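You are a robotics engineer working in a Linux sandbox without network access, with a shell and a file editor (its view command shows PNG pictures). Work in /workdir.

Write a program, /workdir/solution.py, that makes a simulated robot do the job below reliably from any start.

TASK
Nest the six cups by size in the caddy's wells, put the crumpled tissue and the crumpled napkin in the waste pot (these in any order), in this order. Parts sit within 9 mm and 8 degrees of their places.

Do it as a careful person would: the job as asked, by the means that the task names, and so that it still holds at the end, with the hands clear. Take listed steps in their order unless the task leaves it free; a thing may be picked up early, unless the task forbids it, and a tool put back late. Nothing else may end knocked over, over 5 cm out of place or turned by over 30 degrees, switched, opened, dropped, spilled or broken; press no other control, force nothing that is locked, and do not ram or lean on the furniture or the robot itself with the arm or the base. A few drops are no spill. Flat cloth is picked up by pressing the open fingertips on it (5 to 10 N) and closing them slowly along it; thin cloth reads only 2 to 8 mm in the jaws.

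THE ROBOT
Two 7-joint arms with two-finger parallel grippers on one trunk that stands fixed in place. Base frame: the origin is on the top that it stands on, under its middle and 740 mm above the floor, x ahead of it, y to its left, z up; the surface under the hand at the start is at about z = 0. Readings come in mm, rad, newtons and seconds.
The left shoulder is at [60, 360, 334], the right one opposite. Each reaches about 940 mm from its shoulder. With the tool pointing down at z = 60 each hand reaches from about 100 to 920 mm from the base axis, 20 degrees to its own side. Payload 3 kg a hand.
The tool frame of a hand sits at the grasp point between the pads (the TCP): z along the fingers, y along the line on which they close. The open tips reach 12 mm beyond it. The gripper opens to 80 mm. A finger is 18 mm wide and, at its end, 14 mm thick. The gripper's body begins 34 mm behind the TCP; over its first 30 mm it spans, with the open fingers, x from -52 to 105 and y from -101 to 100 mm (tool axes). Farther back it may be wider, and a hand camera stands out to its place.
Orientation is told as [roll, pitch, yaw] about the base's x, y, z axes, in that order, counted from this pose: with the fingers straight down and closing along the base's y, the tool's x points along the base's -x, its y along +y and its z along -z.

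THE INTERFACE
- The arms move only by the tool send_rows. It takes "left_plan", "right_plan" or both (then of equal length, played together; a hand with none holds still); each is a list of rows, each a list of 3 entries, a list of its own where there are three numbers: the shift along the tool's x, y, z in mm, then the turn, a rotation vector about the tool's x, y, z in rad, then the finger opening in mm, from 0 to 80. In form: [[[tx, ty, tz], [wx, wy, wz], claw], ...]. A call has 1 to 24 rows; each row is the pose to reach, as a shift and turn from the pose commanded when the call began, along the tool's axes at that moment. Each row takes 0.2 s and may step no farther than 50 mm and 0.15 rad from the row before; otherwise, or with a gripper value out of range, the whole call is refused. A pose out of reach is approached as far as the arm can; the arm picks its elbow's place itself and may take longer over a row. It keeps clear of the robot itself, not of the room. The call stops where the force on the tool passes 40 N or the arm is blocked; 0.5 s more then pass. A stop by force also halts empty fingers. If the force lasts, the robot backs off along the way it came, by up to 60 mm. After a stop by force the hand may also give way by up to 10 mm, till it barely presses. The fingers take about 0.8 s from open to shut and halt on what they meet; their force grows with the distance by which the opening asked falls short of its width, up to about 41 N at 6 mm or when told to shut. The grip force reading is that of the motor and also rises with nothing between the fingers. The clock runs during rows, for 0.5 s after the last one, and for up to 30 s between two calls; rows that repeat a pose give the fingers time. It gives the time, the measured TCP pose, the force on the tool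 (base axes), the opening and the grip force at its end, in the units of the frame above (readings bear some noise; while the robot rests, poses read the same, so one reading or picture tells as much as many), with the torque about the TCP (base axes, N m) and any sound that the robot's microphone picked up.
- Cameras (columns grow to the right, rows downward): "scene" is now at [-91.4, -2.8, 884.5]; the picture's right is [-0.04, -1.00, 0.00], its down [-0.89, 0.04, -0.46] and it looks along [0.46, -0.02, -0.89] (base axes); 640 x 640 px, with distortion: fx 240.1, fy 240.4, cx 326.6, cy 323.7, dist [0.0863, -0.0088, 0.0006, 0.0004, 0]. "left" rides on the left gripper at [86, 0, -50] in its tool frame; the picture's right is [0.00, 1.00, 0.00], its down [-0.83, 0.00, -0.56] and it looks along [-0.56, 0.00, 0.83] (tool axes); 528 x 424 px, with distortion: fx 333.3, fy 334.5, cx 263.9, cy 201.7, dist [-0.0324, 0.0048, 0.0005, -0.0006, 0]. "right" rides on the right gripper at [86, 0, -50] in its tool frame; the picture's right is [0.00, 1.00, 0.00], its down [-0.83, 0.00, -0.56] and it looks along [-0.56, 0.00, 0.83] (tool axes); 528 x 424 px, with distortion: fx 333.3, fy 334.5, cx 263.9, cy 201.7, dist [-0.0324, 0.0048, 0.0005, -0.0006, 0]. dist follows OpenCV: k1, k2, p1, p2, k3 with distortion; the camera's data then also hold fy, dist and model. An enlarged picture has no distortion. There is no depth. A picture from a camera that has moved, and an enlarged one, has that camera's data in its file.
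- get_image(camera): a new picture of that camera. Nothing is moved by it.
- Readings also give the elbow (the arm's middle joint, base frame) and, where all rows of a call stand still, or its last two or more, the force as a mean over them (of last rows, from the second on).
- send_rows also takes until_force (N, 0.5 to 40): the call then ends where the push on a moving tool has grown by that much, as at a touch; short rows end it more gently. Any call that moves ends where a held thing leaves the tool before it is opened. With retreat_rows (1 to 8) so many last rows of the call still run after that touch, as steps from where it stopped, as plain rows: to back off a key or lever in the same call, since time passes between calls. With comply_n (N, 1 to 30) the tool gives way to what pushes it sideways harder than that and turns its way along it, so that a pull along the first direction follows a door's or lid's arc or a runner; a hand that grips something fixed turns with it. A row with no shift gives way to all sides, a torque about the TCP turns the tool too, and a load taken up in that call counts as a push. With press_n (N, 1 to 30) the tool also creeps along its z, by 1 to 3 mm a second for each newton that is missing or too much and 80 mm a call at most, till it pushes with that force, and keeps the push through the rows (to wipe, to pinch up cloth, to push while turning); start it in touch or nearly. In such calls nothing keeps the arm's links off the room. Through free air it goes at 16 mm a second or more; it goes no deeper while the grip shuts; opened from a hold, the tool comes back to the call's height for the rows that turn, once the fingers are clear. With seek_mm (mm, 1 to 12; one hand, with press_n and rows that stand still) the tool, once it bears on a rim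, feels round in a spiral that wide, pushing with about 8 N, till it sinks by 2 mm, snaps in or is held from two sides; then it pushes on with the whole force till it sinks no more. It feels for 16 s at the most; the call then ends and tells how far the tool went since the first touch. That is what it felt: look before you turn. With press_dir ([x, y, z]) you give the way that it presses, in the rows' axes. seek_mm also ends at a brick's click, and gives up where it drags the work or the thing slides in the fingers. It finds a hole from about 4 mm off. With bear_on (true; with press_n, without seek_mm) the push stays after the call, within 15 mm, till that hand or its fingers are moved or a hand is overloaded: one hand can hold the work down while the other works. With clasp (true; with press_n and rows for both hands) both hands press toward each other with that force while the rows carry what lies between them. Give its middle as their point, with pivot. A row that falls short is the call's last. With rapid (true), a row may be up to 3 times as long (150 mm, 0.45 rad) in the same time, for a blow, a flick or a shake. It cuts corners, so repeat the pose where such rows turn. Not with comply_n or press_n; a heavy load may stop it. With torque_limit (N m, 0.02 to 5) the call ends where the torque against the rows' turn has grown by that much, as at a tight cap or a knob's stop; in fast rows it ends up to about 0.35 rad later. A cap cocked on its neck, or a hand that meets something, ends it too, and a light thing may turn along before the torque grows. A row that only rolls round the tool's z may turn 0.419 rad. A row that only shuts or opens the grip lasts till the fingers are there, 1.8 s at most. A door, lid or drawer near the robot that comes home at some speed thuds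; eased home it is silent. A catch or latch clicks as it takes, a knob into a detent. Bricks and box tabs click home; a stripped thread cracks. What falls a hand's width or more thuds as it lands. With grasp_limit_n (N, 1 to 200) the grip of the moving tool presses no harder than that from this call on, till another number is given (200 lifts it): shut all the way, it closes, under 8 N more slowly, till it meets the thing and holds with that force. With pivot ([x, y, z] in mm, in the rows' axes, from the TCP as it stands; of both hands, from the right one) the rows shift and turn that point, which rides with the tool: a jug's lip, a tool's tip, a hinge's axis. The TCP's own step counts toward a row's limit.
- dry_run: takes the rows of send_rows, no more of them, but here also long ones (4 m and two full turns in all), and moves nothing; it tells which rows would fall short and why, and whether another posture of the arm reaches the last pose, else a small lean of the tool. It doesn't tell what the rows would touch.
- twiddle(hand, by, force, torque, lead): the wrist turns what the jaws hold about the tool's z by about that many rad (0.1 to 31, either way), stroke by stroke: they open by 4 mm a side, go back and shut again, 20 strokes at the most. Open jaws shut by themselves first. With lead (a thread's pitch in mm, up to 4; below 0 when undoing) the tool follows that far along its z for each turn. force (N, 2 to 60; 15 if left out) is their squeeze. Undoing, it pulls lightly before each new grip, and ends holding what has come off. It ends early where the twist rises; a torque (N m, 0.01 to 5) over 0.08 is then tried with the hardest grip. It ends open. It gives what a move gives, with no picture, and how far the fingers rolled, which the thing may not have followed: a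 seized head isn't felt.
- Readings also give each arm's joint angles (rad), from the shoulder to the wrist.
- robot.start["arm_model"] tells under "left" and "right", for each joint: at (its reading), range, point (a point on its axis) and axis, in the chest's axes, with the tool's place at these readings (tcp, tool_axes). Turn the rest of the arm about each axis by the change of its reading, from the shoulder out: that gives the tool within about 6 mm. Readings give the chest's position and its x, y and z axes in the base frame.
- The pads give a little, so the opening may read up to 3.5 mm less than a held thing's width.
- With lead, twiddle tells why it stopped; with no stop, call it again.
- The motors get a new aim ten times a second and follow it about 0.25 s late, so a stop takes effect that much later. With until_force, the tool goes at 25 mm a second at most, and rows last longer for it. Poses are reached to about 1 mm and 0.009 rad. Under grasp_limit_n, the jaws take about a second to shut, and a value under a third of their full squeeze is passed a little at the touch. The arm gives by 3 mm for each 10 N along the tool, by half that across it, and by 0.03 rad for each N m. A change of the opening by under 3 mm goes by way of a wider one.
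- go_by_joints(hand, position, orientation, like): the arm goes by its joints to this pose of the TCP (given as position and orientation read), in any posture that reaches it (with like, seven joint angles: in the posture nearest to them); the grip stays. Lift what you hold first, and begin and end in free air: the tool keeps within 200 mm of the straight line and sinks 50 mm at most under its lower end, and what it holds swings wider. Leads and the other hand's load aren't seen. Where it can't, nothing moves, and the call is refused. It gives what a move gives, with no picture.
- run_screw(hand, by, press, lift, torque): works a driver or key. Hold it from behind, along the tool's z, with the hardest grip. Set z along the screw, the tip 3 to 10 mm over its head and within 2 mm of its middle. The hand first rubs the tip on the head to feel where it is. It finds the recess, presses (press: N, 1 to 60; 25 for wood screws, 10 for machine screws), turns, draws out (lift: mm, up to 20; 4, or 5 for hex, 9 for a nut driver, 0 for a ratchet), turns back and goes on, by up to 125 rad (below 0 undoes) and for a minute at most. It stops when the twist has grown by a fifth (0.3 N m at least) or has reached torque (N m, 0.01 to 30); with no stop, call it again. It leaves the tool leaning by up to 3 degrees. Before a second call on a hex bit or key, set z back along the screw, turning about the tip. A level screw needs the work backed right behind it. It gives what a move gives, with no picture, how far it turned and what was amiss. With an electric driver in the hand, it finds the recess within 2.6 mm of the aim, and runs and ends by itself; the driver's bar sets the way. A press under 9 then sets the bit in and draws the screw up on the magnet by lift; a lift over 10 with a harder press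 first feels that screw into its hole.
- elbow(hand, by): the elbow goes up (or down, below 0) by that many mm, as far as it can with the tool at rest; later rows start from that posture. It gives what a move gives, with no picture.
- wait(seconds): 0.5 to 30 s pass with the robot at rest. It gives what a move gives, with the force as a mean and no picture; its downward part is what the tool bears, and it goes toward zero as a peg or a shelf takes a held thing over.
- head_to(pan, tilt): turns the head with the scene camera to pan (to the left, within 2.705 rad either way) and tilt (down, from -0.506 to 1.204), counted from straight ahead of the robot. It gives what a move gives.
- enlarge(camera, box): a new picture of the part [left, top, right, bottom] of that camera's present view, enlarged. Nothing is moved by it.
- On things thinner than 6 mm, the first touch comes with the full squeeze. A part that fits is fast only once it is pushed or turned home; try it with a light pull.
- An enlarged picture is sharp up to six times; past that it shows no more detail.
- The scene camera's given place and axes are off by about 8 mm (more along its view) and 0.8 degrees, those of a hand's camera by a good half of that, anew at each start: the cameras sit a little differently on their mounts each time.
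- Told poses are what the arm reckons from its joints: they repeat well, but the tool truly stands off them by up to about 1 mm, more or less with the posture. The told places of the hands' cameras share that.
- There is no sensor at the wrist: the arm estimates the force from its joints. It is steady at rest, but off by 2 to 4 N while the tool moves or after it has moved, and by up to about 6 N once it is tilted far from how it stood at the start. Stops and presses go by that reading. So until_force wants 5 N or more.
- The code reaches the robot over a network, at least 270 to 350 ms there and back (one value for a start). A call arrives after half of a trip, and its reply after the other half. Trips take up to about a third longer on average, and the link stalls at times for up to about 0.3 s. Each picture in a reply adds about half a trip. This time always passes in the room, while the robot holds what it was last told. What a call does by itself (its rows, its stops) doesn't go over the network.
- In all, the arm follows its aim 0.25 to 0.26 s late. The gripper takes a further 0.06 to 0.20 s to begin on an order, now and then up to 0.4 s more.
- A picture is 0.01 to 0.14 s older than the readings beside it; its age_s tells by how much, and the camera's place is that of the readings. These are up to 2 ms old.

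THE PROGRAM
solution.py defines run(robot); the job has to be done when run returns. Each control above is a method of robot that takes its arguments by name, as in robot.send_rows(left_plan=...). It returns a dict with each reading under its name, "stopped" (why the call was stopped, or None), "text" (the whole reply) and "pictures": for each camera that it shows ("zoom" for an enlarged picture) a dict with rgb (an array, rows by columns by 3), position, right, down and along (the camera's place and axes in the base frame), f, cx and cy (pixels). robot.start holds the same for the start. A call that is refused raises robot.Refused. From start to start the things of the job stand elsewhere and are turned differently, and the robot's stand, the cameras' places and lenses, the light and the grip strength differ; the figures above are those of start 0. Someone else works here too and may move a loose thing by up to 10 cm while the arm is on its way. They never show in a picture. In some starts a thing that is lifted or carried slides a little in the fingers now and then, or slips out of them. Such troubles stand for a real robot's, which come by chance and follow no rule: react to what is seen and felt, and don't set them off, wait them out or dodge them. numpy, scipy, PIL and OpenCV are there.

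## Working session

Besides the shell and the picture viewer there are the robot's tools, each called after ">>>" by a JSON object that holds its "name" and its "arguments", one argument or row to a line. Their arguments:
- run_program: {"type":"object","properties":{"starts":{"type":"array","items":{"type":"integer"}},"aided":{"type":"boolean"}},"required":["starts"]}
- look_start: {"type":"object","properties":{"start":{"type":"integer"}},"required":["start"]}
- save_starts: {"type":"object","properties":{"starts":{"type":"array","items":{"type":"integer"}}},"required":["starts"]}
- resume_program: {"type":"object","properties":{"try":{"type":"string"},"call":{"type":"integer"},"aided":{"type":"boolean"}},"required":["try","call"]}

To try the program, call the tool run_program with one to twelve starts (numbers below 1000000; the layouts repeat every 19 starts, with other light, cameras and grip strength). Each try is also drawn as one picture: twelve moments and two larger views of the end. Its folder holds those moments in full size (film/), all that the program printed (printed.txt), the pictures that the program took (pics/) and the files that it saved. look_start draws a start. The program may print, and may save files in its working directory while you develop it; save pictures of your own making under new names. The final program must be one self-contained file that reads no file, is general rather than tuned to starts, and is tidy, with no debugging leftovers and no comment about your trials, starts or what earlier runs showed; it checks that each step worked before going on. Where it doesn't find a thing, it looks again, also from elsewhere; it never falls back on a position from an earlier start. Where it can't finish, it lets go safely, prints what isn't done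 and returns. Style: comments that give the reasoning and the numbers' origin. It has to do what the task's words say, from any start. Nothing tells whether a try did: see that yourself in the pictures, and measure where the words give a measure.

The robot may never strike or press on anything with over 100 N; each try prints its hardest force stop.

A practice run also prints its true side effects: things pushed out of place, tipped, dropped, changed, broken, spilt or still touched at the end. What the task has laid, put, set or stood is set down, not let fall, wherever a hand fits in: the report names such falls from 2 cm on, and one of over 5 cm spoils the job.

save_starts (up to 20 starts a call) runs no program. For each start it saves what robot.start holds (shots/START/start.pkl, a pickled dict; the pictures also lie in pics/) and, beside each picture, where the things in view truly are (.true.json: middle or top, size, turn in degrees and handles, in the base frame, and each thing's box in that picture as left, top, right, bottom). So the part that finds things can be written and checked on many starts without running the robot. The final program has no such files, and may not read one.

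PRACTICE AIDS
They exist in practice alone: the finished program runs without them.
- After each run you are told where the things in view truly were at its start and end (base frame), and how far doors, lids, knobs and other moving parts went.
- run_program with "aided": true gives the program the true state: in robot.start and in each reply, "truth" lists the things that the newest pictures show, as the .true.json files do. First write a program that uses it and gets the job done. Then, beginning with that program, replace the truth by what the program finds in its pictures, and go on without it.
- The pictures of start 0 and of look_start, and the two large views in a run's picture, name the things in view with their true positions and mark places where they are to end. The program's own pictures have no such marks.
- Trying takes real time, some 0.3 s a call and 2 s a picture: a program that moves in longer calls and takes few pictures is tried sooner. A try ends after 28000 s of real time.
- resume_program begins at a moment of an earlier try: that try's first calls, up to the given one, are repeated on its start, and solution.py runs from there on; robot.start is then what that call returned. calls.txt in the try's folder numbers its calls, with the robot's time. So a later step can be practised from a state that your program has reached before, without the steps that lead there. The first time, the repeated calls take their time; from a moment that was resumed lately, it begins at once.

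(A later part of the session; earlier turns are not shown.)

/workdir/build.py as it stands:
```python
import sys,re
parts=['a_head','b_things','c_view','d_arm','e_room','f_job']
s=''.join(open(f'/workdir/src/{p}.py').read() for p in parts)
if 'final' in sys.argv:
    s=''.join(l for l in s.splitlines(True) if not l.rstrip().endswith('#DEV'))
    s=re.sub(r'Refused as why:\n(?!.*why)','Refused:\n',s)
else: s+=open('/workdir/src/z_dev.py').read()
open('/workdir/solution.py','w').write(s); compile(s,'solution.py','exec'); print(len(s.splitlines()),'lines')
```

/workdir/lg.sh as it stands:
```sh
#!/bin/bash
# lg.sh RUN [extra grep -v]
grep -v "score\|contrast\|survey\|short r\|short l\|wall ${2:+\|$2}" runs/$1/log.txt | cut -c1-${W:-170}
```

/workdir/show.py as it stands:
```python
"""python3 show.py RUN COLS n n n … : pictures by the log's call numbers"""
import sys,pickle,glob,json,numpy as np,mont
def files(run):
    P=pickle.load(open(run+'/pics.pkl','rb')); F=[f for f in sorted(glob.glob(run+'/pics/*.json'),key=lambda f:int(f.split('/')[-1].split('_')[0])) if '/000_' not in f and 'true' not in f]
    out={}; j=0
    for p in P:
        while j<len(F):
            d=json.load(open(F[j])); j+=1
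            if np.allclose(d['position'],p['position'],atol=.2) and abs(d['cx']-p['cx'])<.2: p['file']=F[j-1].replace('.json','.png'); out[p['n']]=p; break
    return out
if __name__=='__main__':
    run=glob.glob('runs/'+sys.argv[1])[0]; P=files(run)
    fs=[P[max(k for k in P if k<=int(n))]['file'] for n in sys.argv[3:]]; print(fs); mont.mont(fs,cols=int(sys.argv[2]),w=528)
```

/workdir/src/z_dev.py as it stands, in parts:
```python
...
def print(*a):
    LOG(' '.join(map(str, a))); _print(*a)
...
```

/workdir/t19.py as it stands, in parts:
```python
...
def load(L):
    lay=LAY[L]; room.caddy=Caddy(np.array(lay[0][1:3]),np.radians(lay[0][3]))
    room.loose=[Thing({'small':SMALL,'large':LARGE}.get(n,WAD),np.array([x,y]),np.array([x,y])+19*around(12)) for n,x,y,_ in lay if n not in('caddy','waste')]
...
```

>>> {"name": "run_program", "arguments": {
  "starts": [0,1,2,3,4,5],
  "aided": true
}}

```text
start 0: the program ran to its end; ended at 94 s after 99 calls; force stops 0; side effects: none; picture: runs/028_start0/film.png
truly, at the start (base frame, mm): cup caddy middle [268.0, 17.0, 35.0], turned -105.0 degrees; small used cup middle [232.0, -232.0, 34.0], turned 120.0 degrees; small used cup middle [483.0, 203.0, 34.0], turned -9.0 degrees; small used cup middle [417.0, -82.0, 34.0], turned -69.0 degrees; large used cup middle [273.0, 249.0, 78.0], turned 168.0 degrees; large used cup middle [445.0, 329.0, 78.0], turned 38.0 degrees; large used cup middle [427.0, -258.0, 78.0], turned -11.0 degrees; crumpled tissue middle [282.0, -323.0, 14.0], turned 74.0 degrees; waste pot top [247.0, -61.0, 14.0], turned -105.0 degrees; crumpled napkin middle [263.0, 416.0, 12.0], turned -51.0 degrees
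truly, at the end (base frame, mm): cup caddy middle [268.0, 17.0, 35.0], turned -105.0 degrees; small used cup middle [232.0, -232.0, 34.0], turned 120.0 degrees; small used cup middle [483.0, 203.0, 34.0], turned -9.0 degrees; small used cup middle [417.0, -82.0, 34.0], turned -69.0 degrees; large used cup middle [273.0, 249.0, 78.0], turned 168.0 degrees; large used cup middle [445.0, 329.0, 78.0], turned 38.0 degrees; large used cup middle [427.0, -258.0, 78.0], turned -11.0 degrees; crumpled tissue middle [282.0, -323.0, 14.0], turned 74.0 degrees; waste pot top [247.0, -61.0, 14.0], turned -105.0 degrees; crumpled napkin middle [263.0, 416.0, 12.0], turned -51.0 degrees

start 1: the program ran to its end; ended at 77 s after 81 calls; force stops 0; side effects: none; picture: runs/028_start1/film.png
truly, at the start (base frame, mm): cup caddy middle [325.0, -100.0, 35.0], turned -90.0 degrees; small used cup middle [167.0, -220.0, 34.0], turned 20.0 degrees; small used cup middle [591.0, -97.0, 34.0], turned 71.0 degrees; small used cup middle [444.0, -240.0, 34.0], turned -76.0 degrees; large used cup middle [163.0, 124.0, 78.0], turned -160.0 degrees; large used cup middle [533.0, 105.0, 78.0], turned 142.0 degrees; large used cup middle [340.0, -310.0, 78.0], turned -84.0 degrees; crumpled tissue middle [310.0, -413.0, 14.0], turned 25.0 degrees; waste pot top [325.0, -181.0, 14.0], turned -90.0 degrees; crumpled napkin middle [298.0, 326.0, 12.0], turned 133.0 degrees
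truly, at the end (base frame, mm): cup caddy middle [325.0, -100.0, 35.0], turned -90.0 degrees; small used cup middle [167.0, -220.0, 34.0], turned 20.0 degrees; small used cup middle [591.0, -97.0, 34.0], turned 71.0 degrees; small used cup middle [444.0, -240.0, 34.0], turned -76.0 degrees; large used cup middle [163.0, 124.0, 78.0], turned -160.0 degrees; large used cup middle [533.0, 105.0, 78.0], turned 142.0 degrees; large used cup middle [340.0, -310.0, 78.0], turned -84.0 degrees; crumpled tissue middle [310.0, -413.0, 14.0], turned 25.0 degrees; waste pot top [325.0, -181.0, 14.0], turned -90.0 degrees; crumpled napkin middle [298.0, 326.0, 12.0], turned 133.0 degrees

start 2: the program ran to its end; ended at 77 s after 86 calls; force stops 0; side effects: none; picture: runs/028_start2/film.png
truly, at the start (base frame, mm): cup caddy middle [314.0, -122.0, 35.0], turned -94.0 degrees; small used cup middle [191.0, -242.0, 34.0], turned -31.0 degrees; small used cup middle [532.0, -53.0, 34.0], turned 80.0 degrees; small used cup middle [442.0, -85.0, 34.0], turned -173.0 degrees; large used cup middle [208.0, 155.0, 78.0], turned 44.0 degrees; large used cup middle [475.0, 122.0, 78.0], turned 106.0 degrees; large used cup middle [488.0, -292.0, 78.0], turned 83.0 degrees; crumpled tissue middle [352.0, -359.0, 14.0], turned -58.0 degrees; waste pot top [308.0, -203.0, 14.0], turned -94.0 degrees; crumpled napkin middle [387.0, 287.0, 12.0], turned -100.0 degrees
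truly, at the end (base frame, mm): cup caddy middle [314.0, -122.0, 35.0], turned -94.0 degrees; small used cup middle [191.0, -242.0, 34.0], turned -31.0 degrees; small used cup middle [532.0, -53.0, 34.0], turned 80.0 degrees; small used cup middle [442.0, -85.0, 34.0], turned -173.0 degrees; large used cup middle [208.0, 155.0, 78.0], turned 44.0 degrees; large used cup middle [475.0, 122.0, 78.0], turned 106.0 degrees; large used cup middle [488.0, -292.0, 78.0], turned 83.0 degrees; crumpled tissue middle [352.0, -359.0, 14.0], turned -58.0 degrees; waste pot top [308.0, -203.0, 14.0], turned -94.0 degrees; crumpled napkin middle [387.0, 287.0, 12.0], turned -100.0 degrees

start 3: the program ran to its end; ended at 56 s after 50 calls; force stops 0; side effects: none; picture: runs/028_start3/film.png
truly, at the start (base frame, mm): cup caddy middle [278.0, -61.0, 35.0], turned -103.0 degrees; small used cup middle [356.0, -318.0, 34.0], turned 103.0 degrees; small used cup middle [419.0, -111.0, 34.0], turned 69.0 degrees; small used cup middle [525.0, -75.0, 34.0], turned -83.0 degrees; large used cup middle [130.0, 159.0, 78.0], turned -41.0 degrees; large used cup middle [473.0, 106.0, 78.0], turned -110.0 degrees; large used cup middle [502.0, -288.0, 78.0], turned -4.0 degrees; crumpled tissue middle [263.0, -433.0, 14.0], turned 112.0 degrees; waste pot top [260.0, -140.0, 14.0], turned -103.0 degrees; crumpled napkin middle [401.0, 310.0, 12.0], turned 35.0 degrees
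truly, at the end (base frame, mm): cup caddy middle [278.0, -61.0, 35.0], turned -103.0 degrees; small used cup middle [356.0, -318.0, 34.0], turned 103.0 degrees; small used cup middle [419.0, -111.0, 34.0], turned 69.0 degrees; small used cup middle [525.0, -75.0, 34.0], turned -83.0 degrees; large used cup middle [130.0, 159.0, 78.0], turned -41.0 degrees; large used cup middle [473.0, 106.0, 78.0], turned -110.0 degrees; large used cup middle [502.0, -288.0, 78.0], turned -4.0 degrees; waste pot top [260.0, -140.0, 14.0], turned -103.0 degrees; crumpled napkin middle [401.0, 310.0, 12.0], turned 35.0 degrees

start 4: the program ran to its end; ended at 78 s after 85 calls; force stops 0; side effects: none; picture: runs/028_start4/film.png
truly, at the start (base frame, mm): cup caddy middle [312.0, -26.0, 35.0], turned -114.0 degrees; small used cup middle [111.0, -125.0, 34.0], turned 1.0 degrees; small used cup middle [557.0, -3.0, 34.0], turned -108.0 degrees; small used cup middle [513.0, -135.0, 34.0], turned 75.0 degrees; large used cup middle [132.0, 98.0, 78.0], turned 74.0 degrees; large used cup middle [502.0, 182.0, 78.0], turned -177.0 degrees; large used cup middle [394.0, -298.0, 78.0], turned -29.0 degrees; crumpled tissue middle [256.0, -205.0, 14.0], turned -140.0 degrees; waste pot top [279.0, -100.0, 14.0], turned -114.0 degrees; crumpled napkin middle [233.0, 301.0, 12.0], turned -124.0 degrees
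truly, at the end (base frame, mm): cup caddy middle [312.0, -26.0, 35.0], turned -114.0 degrees; small used cup middle [111.0, -125.0, 34.0], turned 1.0 degrees; small used cup middle [557.0, -3.0, 34.0], turned -108.0 degrees; small used cup middle [513.0, -135.0, 34.0], turned 75.0 degrees; large used cup middle [132.0, 98.0, 78.0], turned 74.0 degrees; large used cup middle [502.0, 182.0, 78.0], turned -177.0 degrees; large used cup middle [394.0, -298.0, 78.0], turned -29.0 degrees; crumpled tissue middle [256.0, -205.0, 14.0], turned -140.0 degrees; waste pot top [279.0, -100.0, 14.0], turned -114.0 degrees; crumpled napkin middle [233.0, 301.0, 12.0], turned -124.0 degrees

start 5: the program ran to its end; ended at 76 s after 87 calls; force stops 0; side effects: none; picture: runs/028_start5/film.png
truly, at the start (base frame, mm): cup caddy middle [186.0, -82.0, 35.0], turned -176.0 degrees; small used cup middle [110.0, -220.0, 34.0], turned 123.0 degrees; small used cup middle [388.0, -30.0, 34.0], turned -132.0 degrees; small used cup middle [459.0, -134.0, 34.0], turned 111.0 degrees; large used cup middle [294.0, 131.0, 78.0], turned -64.0 degrees; large used cup middle [484.0, 158.0, 78.0], turned 151.0 degrees; large used cup middle [354.0, -257.0, 78.0], turned 164.0 degrees; crumpled tissue middle [210.0, -266.0, 14.0], turned 164.0 degrees; waste pot top [105.0, -87.0, 14.0], turned -176.0 degrees; crumpled napkin middle [215.0, 268.0, 12.0], turned 54.0 degrees
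truly, at the end (base frame, mm): cup caddy middle [186.0, -82.0, 35.0], turned -176.0 degrees; small used cup middle [110.0, -220.0, 34.0], turned 123.0 degrees; small used cup middle [388.0, -30.0, 34.0], turned -132.0 degrees; small used cup middle [459.0, -134.0, 34.0], turned 111.0 degrees; large used cup middle [294.0, 131.0, 78.0], turned -64.0 degrees; large used cup middle [484.0, 158.0, 78.0], turned 151.0 degrees; large used cup middle [354.0, -257.0, 78.0], turned 164.0 degrees; crumpled tissue middle [210.0, -266.0, 14.0], turned 164.0 degrees; waste pot top [105.0, -87.0, 14.0], turned -176.0 degrees; crumpled napkin middle [215.0, 268.0, 12.0], turned 54.0 degrees
```

```bash
cd /workdir; cat runs/028_start*/log.txt | grep -v "dry " | awk '/LAYOUT|FAIL|ASIDE|took/ {print $3,$4,$5,$6,$7,$8,$9,$10,$11,$12,$13,$14,$15,$16; next} {if ($NF>2 || $0 ~ /cost (1[0-9]|[2-9][0-9])\./) print}' | sed 's/^ *[0-9.]* #[0-9]* plan //; s/  */ /g' | cut -c1-150 | grep -v "^took"
```

```text
LAYOUT 0 
LAYOUT 6 
left large cup at [106. 141.] cost 4.9 pick yaw -1.31 lean 0.30 room 130 place yaw -1.57 lean [0. 0.3] z 191 room 30 refusals 3
LAYOUT 12 
left small cup at [ 182. -237.] cost 10.3 pick yaw -2.88 lean -0.18 room 43 place yaw -2.88 lean [ 0. -0.18] z 98 room 33 refusals 8
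left large cup at [195. 250.] cost 7.0 pick yaw -0.79 lean 0.55 room 147 place yaw -1.31 lean [0. 0.55] z 151 room 113 refusals 6
ASIDE to [480. 0.] 
LAYOUT 18 
LAYOUT 1 
right small cup at [ 167. -220.] cost 9.5 pick yaw 0.79 lean 0.55 room 33 place yaw -1.05 lean [0. 0.55] z 66 room 37 refusals 8
ASIDE to [480. -40.] 
right paper wad at [ 310. -413.] cost 11.1 pick yaw -0.26 lean 0.45 room 37 place yaw 1.57 lean [-0. -0.2] z 57 room 10 refusals 2
LAYOUT 7 
LAYOUT 13 
LAYOUT 2 
left small cup at [ 191. -242.] cost 10.0 pick yaw -3.14 lean -0.18 room 23 place yaw -3.14 lean [ 0. -0.18] z 98 room 33 refusals 7
LAYOUT 8 
LAYOUT 14 
left small cup at [ 224. -341.] cost 12.5 pick yaw 0.26 lean 0.55 room 26 place yaw -1.31 lean [0. 0.55] z 66 room 38 refusals 9
ASIDE to [440. 0.] 
LAYOUT 3 
left large cup at [130. 159.] cost 5.1 pick yaw -1.31 lean 0.30 room 76 place yaw -1.31 lean [0. 0.3] z 191 room 30 refusals 5
right paper wad at [ 263. -433.] cost 13.7 pick yaw -0.26 lean 0.45 room 37 place yaw 1.34 lean [-0. -0.2] z 57 room 10 refusals 3
LAYOUT 9 
LAYOUT 15 
LAYOUT 4 
left paper wad at [ 256. -205.] cost 10.0 pick yaw -1.83 lean 0.30 room 21 place yaw -1.99 lean [0. 0.2] z 53 room 12 refusals 1
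right paper wad at [233. 301.] cost 11.0 pick yaw 2.88 lean -0.15 room 49 place yaw 1.15 lean [-0. -0.2] z 57 room 10 refusals 1
LAYOUT 10 
LAYOUT 16 
left small cup at [ 223. -368.] cost 14.8 pick yaw 0.52 lean 0.55 room 43 place yaw 0.26 lean [0. 0.55] z 66 room 25 refusals 12
ASIDE to [520. -80.] 
LAYOUT 5 
right small cup at [ 110. -220.] cost 14.4 pick yaw 1.57 lean 0.55 room 13 place yaw 3.67 lean [0. 0.55] z 66 room 36 refusals 8
ASIDE to [440. 0.] 
right paper wad at [215. 268.] cost 20.7 pick yaw 2.88 lean -0.15 room 49 place yaw 3.21 lean [0. 0.2] z 53 room 12 refusals 7
right paper wad at [ 210. -266.] cost 22.8 pick yaw 0.79 lean 0.45 room 23 place yaw 3.21 lean [0. 0.3] z 57 room 10 refusals 4
LAYOUT 11 
LAYOUT 17 
```

```bash
cd /workdir && python3 build.py
```

```text
1413 lines
```

>>> {"name": "run_program", "arguments": {
  "starts": [1,2,5,12,14,16],
  "aided": true
}}

```text
start 1: the program ran to its end; ended at 941 s after 520 calls; force stops 0; side effects: none; picture: runs/029_start1/film.png
truly, at the start (base frame, mm): cup caddy middle [325.0, -100.0, 35.0], turned -90.0 degrees; small used cup middle [167.0, -220.0, 34.0], turned 20.0 degrees; small used cup middle [591.0, -97.0, 34.0], turned 71.0 degrees; small used cup middle [444.0, -240.0, 34.0], turned -76.0 degrees; large used cup middle [163.0, 124.0, 78.0], turned -160.0 degrees; large used cup middle [533.0, 105.0, 78.0], turned 142.0 degrees; large used cup middle [340.0, -310.0, 78.0], turned -84.0 degrees; crumpled tissue middle [310.0, -413.0, 14.0], turned 25.0 degrees; waste pot top [325.0, -181.0, 14.0], turned -90.0 degrees; crumpled napkin middle [298.0, 326.0, 12.0], turned 133.0 degrees
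truly, at the end (base frame, mm): cup caddy middle [325.0, -99.0, 35.0], turned -90.0 degrees; small used cup middle [327.0, -99.0, 69.0], turned -85.0 degrees; small used cup middle [327.0, -99.0, 48.0], turned 67.0 degrees; small used cup middle [327.0, -99.0, 57.0], turned -77.0 degrees; large used cup middle [326.0, -20.0, 92.0], turned -164.0 degrees; large used cup middle [326.0, -20.0, 104.0], turned 142.0 degrees; large used cup middle [326.0, -20.0, 117.0], turned -38.0 degrees; crumpled tissue middle [323.0, -160.0, 32.0], turned -178.0 degrees; waste pot top [325.0, -180.0, 14.0], turned -90.0 degrees; crumpled napkin middle [327.0, -193.0, 26.0], turned 45.0 degrees
Setback: the large cup doesn't go into its place.
Setback: the large cup doesn't go into its place.
Setback: the paper wad is no longer where it was.
Setback: the paper wad is no longer where it was.
Setback: the left arm stopped short (stopped in row 2 (left hand): the arm was blocked (arm near the other arm); the commanded pose is now the measured one).
Setback: the left arm stopped short (stopped in row 6 (left hand): the arm was blocked (arm near the other arm); the commanded pose is now the measured one).
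Setback: the left arm stopped short (stopped in row 3 (left hand): the arm was blocked (arm near the other arm); the commanded pose is now the measured one).
The job is done.

start 2: the program ran to its end; ended at 563 s after 325 calls; force stops 0; side effects: none; picture: runs/029_start2/film.png
truly, at the start (base frame, mm): cup caddy middle [314.0, -122.0, 35.0], turned -94.0 degrees; small used cup middle [191.0, -242.0, 34.0], turned -31.0 degrees; small used cup middle [532.0, -53.0, 34.0], turned 80.0 degrees; small used cup middle [442.0, -85.0, 34.0], turned -173.0 degrees; large used cup middle [208.0, 155.0, 78.0], turned 44.0 degrees; large used cup middle [475.0, 122.0, 78.0], turned 106.0 degrees; large used cup middle [488.0, -292.0, 78.0], turned 83.0 degrees; crumpled tissue middle [352.0, -359.0, 14.0], turned -58.0 degrees; waste pot top [308.0, -203.0, 14.0], turned -94.0 degrees; crumpled napkin middle [387.0, 287.0, 12.0], turned -100.0 degrees
truly, at the end (base frame, mm): cup caddy middle [314.0, -122.0, 35.0], turned -94.0 degrees; small used cup middle [315.0, -121.0, 66.0], turned -143.0 degrees; small used cup middle [315.0, -121.0, 57.0], turned 73.0 degrees; small used cup middle [315.0, -121.0, 48.0], turned -179.0 degrees; large used cup middle [319.0, -43.0, 125.0], turned 44.0 degrees; large used cup middle [319.0, -43.0, 108.0], turned 106.0 degrees; large used cup middle [319.0, -43.0, 92.0], turned 83.0 degrees; crumpled tissue middle [305.0, -180.0, 34.0], turned 47.0 degrees; waste pot top [308.0, -203.0, 14.0], turned -94.0 degrees; crumpled napkin middle [307.0, -210.0, 26.0], turned -87.0 degrees
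The job is done.

start 5: the program ran to its end; ended at 668 s after 388 calls; force stops 0; side effects: none; picture: runs/029_start5/film.png
truly, at the start (base frame, mm): cup caddy middle [186.0, -82.0, 35.0], turned -176.0 degrees; small used cup middle [110.0, -220.0, 34.0], turned 123.0 degrees; small used cup middle [388.0, -30.0, 34.0], turned -132.0 degrees; small used cup middle [459.0, -134.0, 34.0], turned 111.0 degrees; large used cup middle [294.0, 131.0, 78.0], turned -64.0 degrees; large used cup middle [484.0, 158.0, 78.0], turned 151.0 degrees; large used cup middle [354.0, -257.0, 78.0], turned 164.0 degrees; crumpled tissue middle [210.0, -266.0, 14.0], turned 164.0 degrees; waste pot top [105.0, -87.0, 14.0], turned -176.0 degrees; crumpled napkin middle [215.0, 268.0, 12.0], turned 54.0 degrees
truly, at the end (base frame, mm): cup caddy middle [186.0, -82.0, 35.0], turned -176.0 degrees; small used cup middle [185.0, -82.0, 70.0], turned -118.0 degrees; small used cup middle [185.0, -82.0, 48.0], turned -131.0 degrees; small used cup middle [185.0, -82.0, 59.0], turned 112.0 degrees; large used cup middle [265.0, -76.0, 124.0], turned -65.0 degrees; large used cup middle [265.0, -76.0, 92.0], turned 153.0 degrees; large used cup middle [265.0, -76.0, 108.0], turned 166.0 degrees; crumpled tissue middle [210.0, -266.0, 14.0], turned 164.0 degrees; waste pot top [105.0, -87.0, 14.0], turned -176.0 degrees; crumpled napkin middle [215.0, 268.0, 12.0], turned 54.0 degrees
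Setback: the paper wad is no longer where it was.
Setback: the paper wad is no longer where it was.
Setback: the paper wad is no longer where it was.
Setback: the paper wad is no longer where it was.
Setback: the paper wad is no longer where it was.
Setback: the paper wad is no longer where it was.
Not done: only 0 of the 2 paper wads are in the caddy.
The job could not be finished and checked.

start 12: the program ran to its end; ended at 859 s after 673 calls; force stops 0; side effects: none; picture: runs/029_start12/film.png
truly, at the start (base frame, mm): cup caddy middle [260.0, -37.0, 35.0], turned 42.0 degrees; small used cup middle [182.0, -237.0, 34.0], turned 68.0 degrees; small used cup middle [600.0, 14.0, 34.0], turned 149.0 degrees; small used cup middle [478.0, 11.0, 34.0], turned -113.0 degrees; large used cup middle [195.0, 250.0, 78.0], turned 151.0 degrees; large used cup middle [346.0, 179.0, 78.0], turned -163.0 degrees; large used cup middle [364.0, -316.0, 78.0], turned 149.0 degrees; crumpled tissue middle [232.0, -329.0, 14.0], turned -153.0 degrees; waste pot top [319.0, 18.0, 14.0], turned 42.0 degrees; crumpled napkin middle [426.0, 335.0, 12.0], turned -103.0 degrees
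truly, at the end (base frame, mm): cup caddy middle [260.0, -37.0, 35.0], turned 42.0 degrees; small used cup middle [259.0, -38.0, 68.0], turned 66.0 degrees; small used cup middle [259.0, -38.0, 57.0], turned 150.0 degrees; small used cup middle [259.0, -38.0, 48.0], turned -120.0 degrees; large used cup middle [201.0, -91.0, 121.0], turned 120.0 degrees; large used cup middle [201.0, -91.0, 92.0], turned 141.0 degrees; large used cup middle [201.0, -91.0, 105.0], turned 178.0 degrees; crumpled tissue middle [294.0, 30.0, 32.0], turned -83.0 degrees; waste pot top [319.0, 18.0, 14.0], turned 42.0 degrees; crumpled napkin middle [326.0, 24.0, 26.0], turned -136.0 degrees
Setback: the small cup is no longer where it was.
Setback: the small cup is no longer where it was.
Setback: the small cup is no longer where it was.
Setback: the small cup is no longer where it was.
Setback: the fingers are not in the large cup.
Setback: the fingers are not in the large cup.
Setback: the fingers are not in the large cup.
The job is done.

start 14: the program ran to its end; ended at 843 s after 515 calls; force stops 0; side effects: wad is still touched; picture: runs/029_start14/film.png
truly, at the start (base frame, mm): cup caddy middle [231.0, -133.0, 35.0], turned -36.0 degrees; small used cup middle [224.0, -341.0, 34.0], turned 109.0 degrees; small used cup middle [469.0, -69.0, 34.0], turned -145.0 degrees; small used cup middle [569.0, -144.0, 34.0], turned 97.0 degrees; large used cup middle [329.0, 111.0, 78.0], turned -176.0 degrees; large used cup middle [570.0, 113.0, 78.0], turned -99.0 degrees; large used cup middle [443.0, -308.0, 78.0], turned 109.0 degrees; crumpled tissue middle [437.0, -421.0, 14.0], turned 63.0 degrees; waste pot top [296.0, -181.0, 14.0],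 turned -36.0 degrees; crumpled napkin middle [356.0, 299.0, 12.0], turned -36.0 degrees
truly, at the end (base frame, mm): cup caddy middle [229.0, -132.0, 35.0], turned -36.0 degrees; small used cup middle [229.0, -130.0, 71.0], turned 33.0 degrees; large used cup middle [166.0, -86.0, 109.0], turned -177.0 degrees; large used cup middle [166.0, -86.0, 92.0], turned -99.0 degrees; large used cup middle [166.0, -86.0, 121.0], turned 111.0 degrees; crumpled tissue middle [520.0, -644.0, 529.0], turned -18.0 degrees; waste pot top [295.0, -180.0, 14.0], turned -36.0 degrees; crumpled napkin middle [296.0, -183.0, 26.0], turned 137.0 degrees
Setback: the fingers are not in the small cup.
Setback: the large cup doesn't go into its place.
Setback: the large cup doesn't go into its place.
Setback: the paper wad is no longer where it was.
The job is done.

start 16: the program ran to its end; ended at 475 s after 287 calls; force stops 0; side effects: none; picture: runs/029_start16/film.png
truly, at the start (base frame, mm): cup caddy middle [329.0, -171.0, 35.0], turned 27.0 degrees; small used cup middle [223.0, -368.0, 34.0], turned -145.0 degrees; small used cup middle [549.0, -47.0, 34.0], turned -104.0 degrees; small used cup middle [555.0, -155.0, 34.0], turned 136.0 degrees; large used cup middle [316.0, 115.0, 78.0], turned 143.0 degrees; large used cup middle [463.0, 85.0, 78.0], turned -92.0 degrees; large used cup middle [464.0, -359.0, 78.0], turned 18.0 degrees; crumpled tissue middle [342.0, -318.0, 14.0], turned 76.0 degrees; waste pot top [402.0, -135.0, 14.0], turned 27.0 degrees; crumpled napkin middle [278.0, 326.0, 12.0], turned 128.0 degrees
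truly, at the end (base frame, mm): cup caddy middle [329.0, -171.0, 35.0], turned 27.0 degrees; small used cup middle [560.0, 297.0, 28.0], turned -98.0 degrees; small used cup middle [570.0, 295.0, 27.0], turned -58.0 degrees; small used cup middle [581.0, 293.0, 25.0], turned -104.0 degrees; large used cup middle [316.0, 115.0, 78.0], turned 143.0 degrees; large used cup middle [463.0, 85.0, 78.0], turned -92.0 degrees; large used cup middle [464.0, -359.0, 78.0], turned 18.0 degrees; crumpled tissue middle [342.0, -318.0, 14.0], turned 76.0 degrees; waste pot top [402.0, -135.0, 14.0], turned 27.0 degrees; crumpled napkin middle [278.0, 326.0, 12.0], turned 128.0 degrees
Setback: the fingers are not in the small cup.
Setback: the small cup isn't seen in its stack.
Setback: the left arm stopped short (out of reach).
Setback: the stack of small cups is not to be seen.
Setback: the stack of small cups is not to be seen.
Setback: the stack of small cups is not to be seen.
Setback: the stack of small cups is not to be seen.
Not done: only 2 of the 3 small cups are in the caddy.
Not done: only 0 of the 3 large cups are in the caddy.
Not done: only 0 of the 2 paper wads are in the caddy.
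The job could not be finished and checked.
```

```bash
cd /workdir; W=190 ./lg.sh 029_start16 "dry" | sed -n '/ASIDE\|lean 0.55/,$p' | head -90
```

```text
 179.9 #129 plan left small cup at [ 219. -369.] cost 15.1 pick yaw 0.52 lean 0.55 room 44 place yaw 0.26 lean [0.   0.55] z 66 room 24 refusals 12
 201.8 #132 seen small cup [ 223.2 -369.7] err [ 0.2 -1.7]
 205.0 #134 near ring ((0.3), (28.4)) of 0.38
 205.0 #134 seen small cup [ 222.9 -368.3] err [-0.1 -0.3]
 215.9 #138 spread gap 18.9 bias None
 220.8 #141 Setback: the fingers are not in the small cup.
 234.5 #180 plan left small cup at [ 223. -368.] cost 11.8 pick yaw 0.52 lean 0.43 room 47 place yaw -0.00 lean [0.   0.43] z 66 room 28 refusals 8
 255.5 #183 seen small cup [ 223.2 -367.4] err [-0.8  0.6]
 258.7 #185 near ring ((0.37), (29.1)) of 0.47
 258.7 #185 seen small cup [ 223.8 -366.8] err [-0.2  1.2]
 268.8 #189 spread gap 21.4 bias 0.0
 270.9 #191 hold slid 0.0 gap 21.6
 270.9 #191    foot moved [-2.5  0.   0. ]
 270.9 #191    true: mid err [-0.6  0.5 -0.9] tilt 2 (seen 2.2) foot z err 0.6
 277.8 #194 hold slid -2.0 gap 21.8
 277.8 #194    true: mid err [ 0.3  0.9 -0.9] tilt 1 (seen 0.1) foot z err 0.6
 292.7 #204 plan left small cup at [520. -82.] cost 0.9 pick yaw -2.09 lean 0.00 room 34 place yaw -2.09 lean [0. 0.] z 98 room 39 refusals 0
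 302.7 #206 seen small cup [518.9 -81.8] err [-1.1 -0.8]
 305.8 #208 near ring ((0.63), (29.4)) of 0.62
 305.8 #208 seen small cup [518.8 -82.3] err [-1.2 -1.3]
 315.9 #212 spread gap 21.8 bias -1.0
 318.0 #214 hold slid 0.0 gap 21.8
 318.0 #214    foot moved [1. 1. 0.]
 318.0 #214    true: mid err [ 0.2 -1.5 -0.1] tilt 0 (seen 1.2) foot z err 0.4
 323.6 #217 hold slid -0.5 gap 21.9
 323.6 #217    true: mid err [-0.1 -0.8 -1.4] tilt 1 (seen 0.1) foot z err 0.1
 323.6 #217 mouth (([ 327.2, -174.2]), ([-2.8, -1.8]), (0.5), (0.83))
 326.2 #219 hold slid -0.5 gap 21.9
 326.2 #219    true: mid err [-0.6 -1.7 -0.8] tilt 1 (seen 0.4) foot z err 0.7
 326.2 #219 mouth (([ 326.9, -175. ]), ([-0.2, -0.8]), (1.0), (0.61))
 331.8 #221 seated short 6.8 force [-1.1  0.5  0.3]
 334.6 #222 pressed to 2.3 force [-1.6  4.4 30.1]
 338.9 #225 carry setback: the small cup isn't seen in its stack
 338.9 #225 Setback: the small cup isn't seen in its stack.
 344.4 #227 TEXT time_s: 344.4 left_position: [529.7, 651.6, 534.1] left_orientation: [-0.002, 0.004, 0.833] left_force: [0.2, -0.4, 0.4] left_moment: [0.08, 0.07, -0.2] left_finger_gap: 3.9
 352.3 #232 recount small cup 0
 363.0 #236 Setback: the left arm stopped short (out of reach).
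 377.4 #243 recount small cup 0
 388.9 #248 recount small cup 0
 388.9 #248 Setback: the stack of small cups is not to be seen.
 391.4 #250 park refused it found no way there; nothing moved
 404.9 #256 recount small cup 0
 416.6 #261 recount small cup 0
 416.6 #261 Setback: the stack of small cups is not to be seen.
 430.2 #268 recount small cup 0
 442.6 #273 recount small cup 0
 442.6 #273 Setback: the stack of small cups is not to be seen.
 457.5 #280 recount small cup 0
 469.0 #285 recount small cup 0
 469.0 #285 Setback: the stack of small cups is not to be seen.
 475.3 #287 Not done: only 2 of the 3 small cups are in the caddy.
 475.3 #287 Not done: only 0 of the 3 large cups are in the caddy.
 475.3 #287 Not done: only 0 of the 2 paper wads are in the caddy.
 475.3 #287 The job could not be finished and checked.
```

View /workdir/runs/029_start16/film.png

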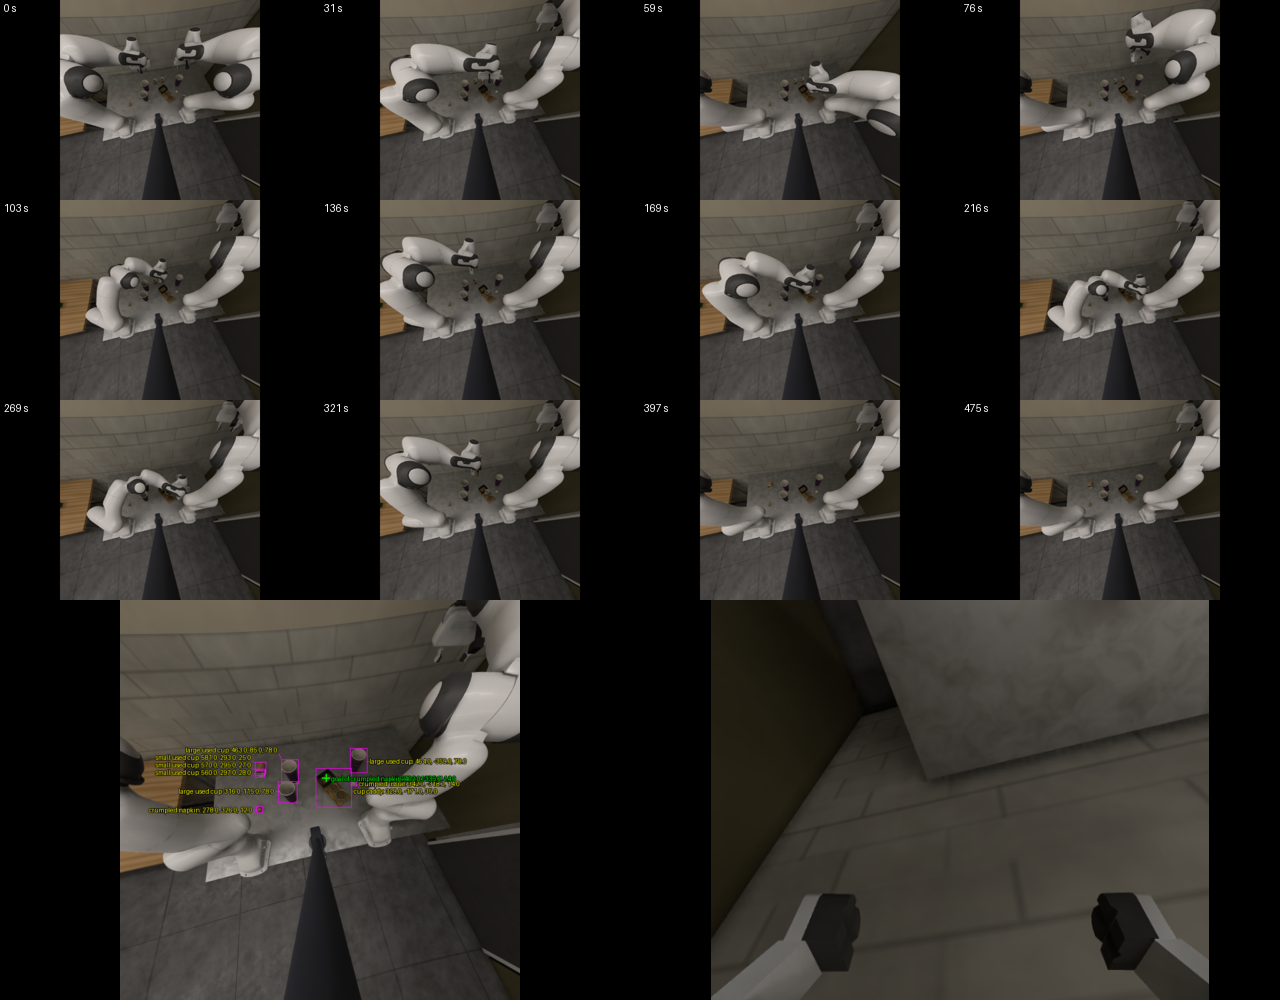

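```bash
cd /workdir && python3 show.py 029_start16 4 138 189 219 225; python3 - <<'E'
import pickle
P=pickle.load(open('/workdir/runs/029_start16/pics.pkl','rb'))
for p in P:
    if p['n'] in (138,189,219,225): print(p['n'],p['rep']['left_position'],p['rep']['left_finger_gap'],[(o['centre'],o['tilt']) for o in p['truth'] if 'small' in o['name']])
E
```

```text
['runs/029_start16/pics/165_left.png', 'runs/029_start16/pics/219_left.png', 'runs/029_start16/pics/253_left.png', 'runs/029_start16/pics/260_left.png']Traceback (most recent call last):
  File "<stdin>", line 4, in <module>
KeyError: 'left_position'
```

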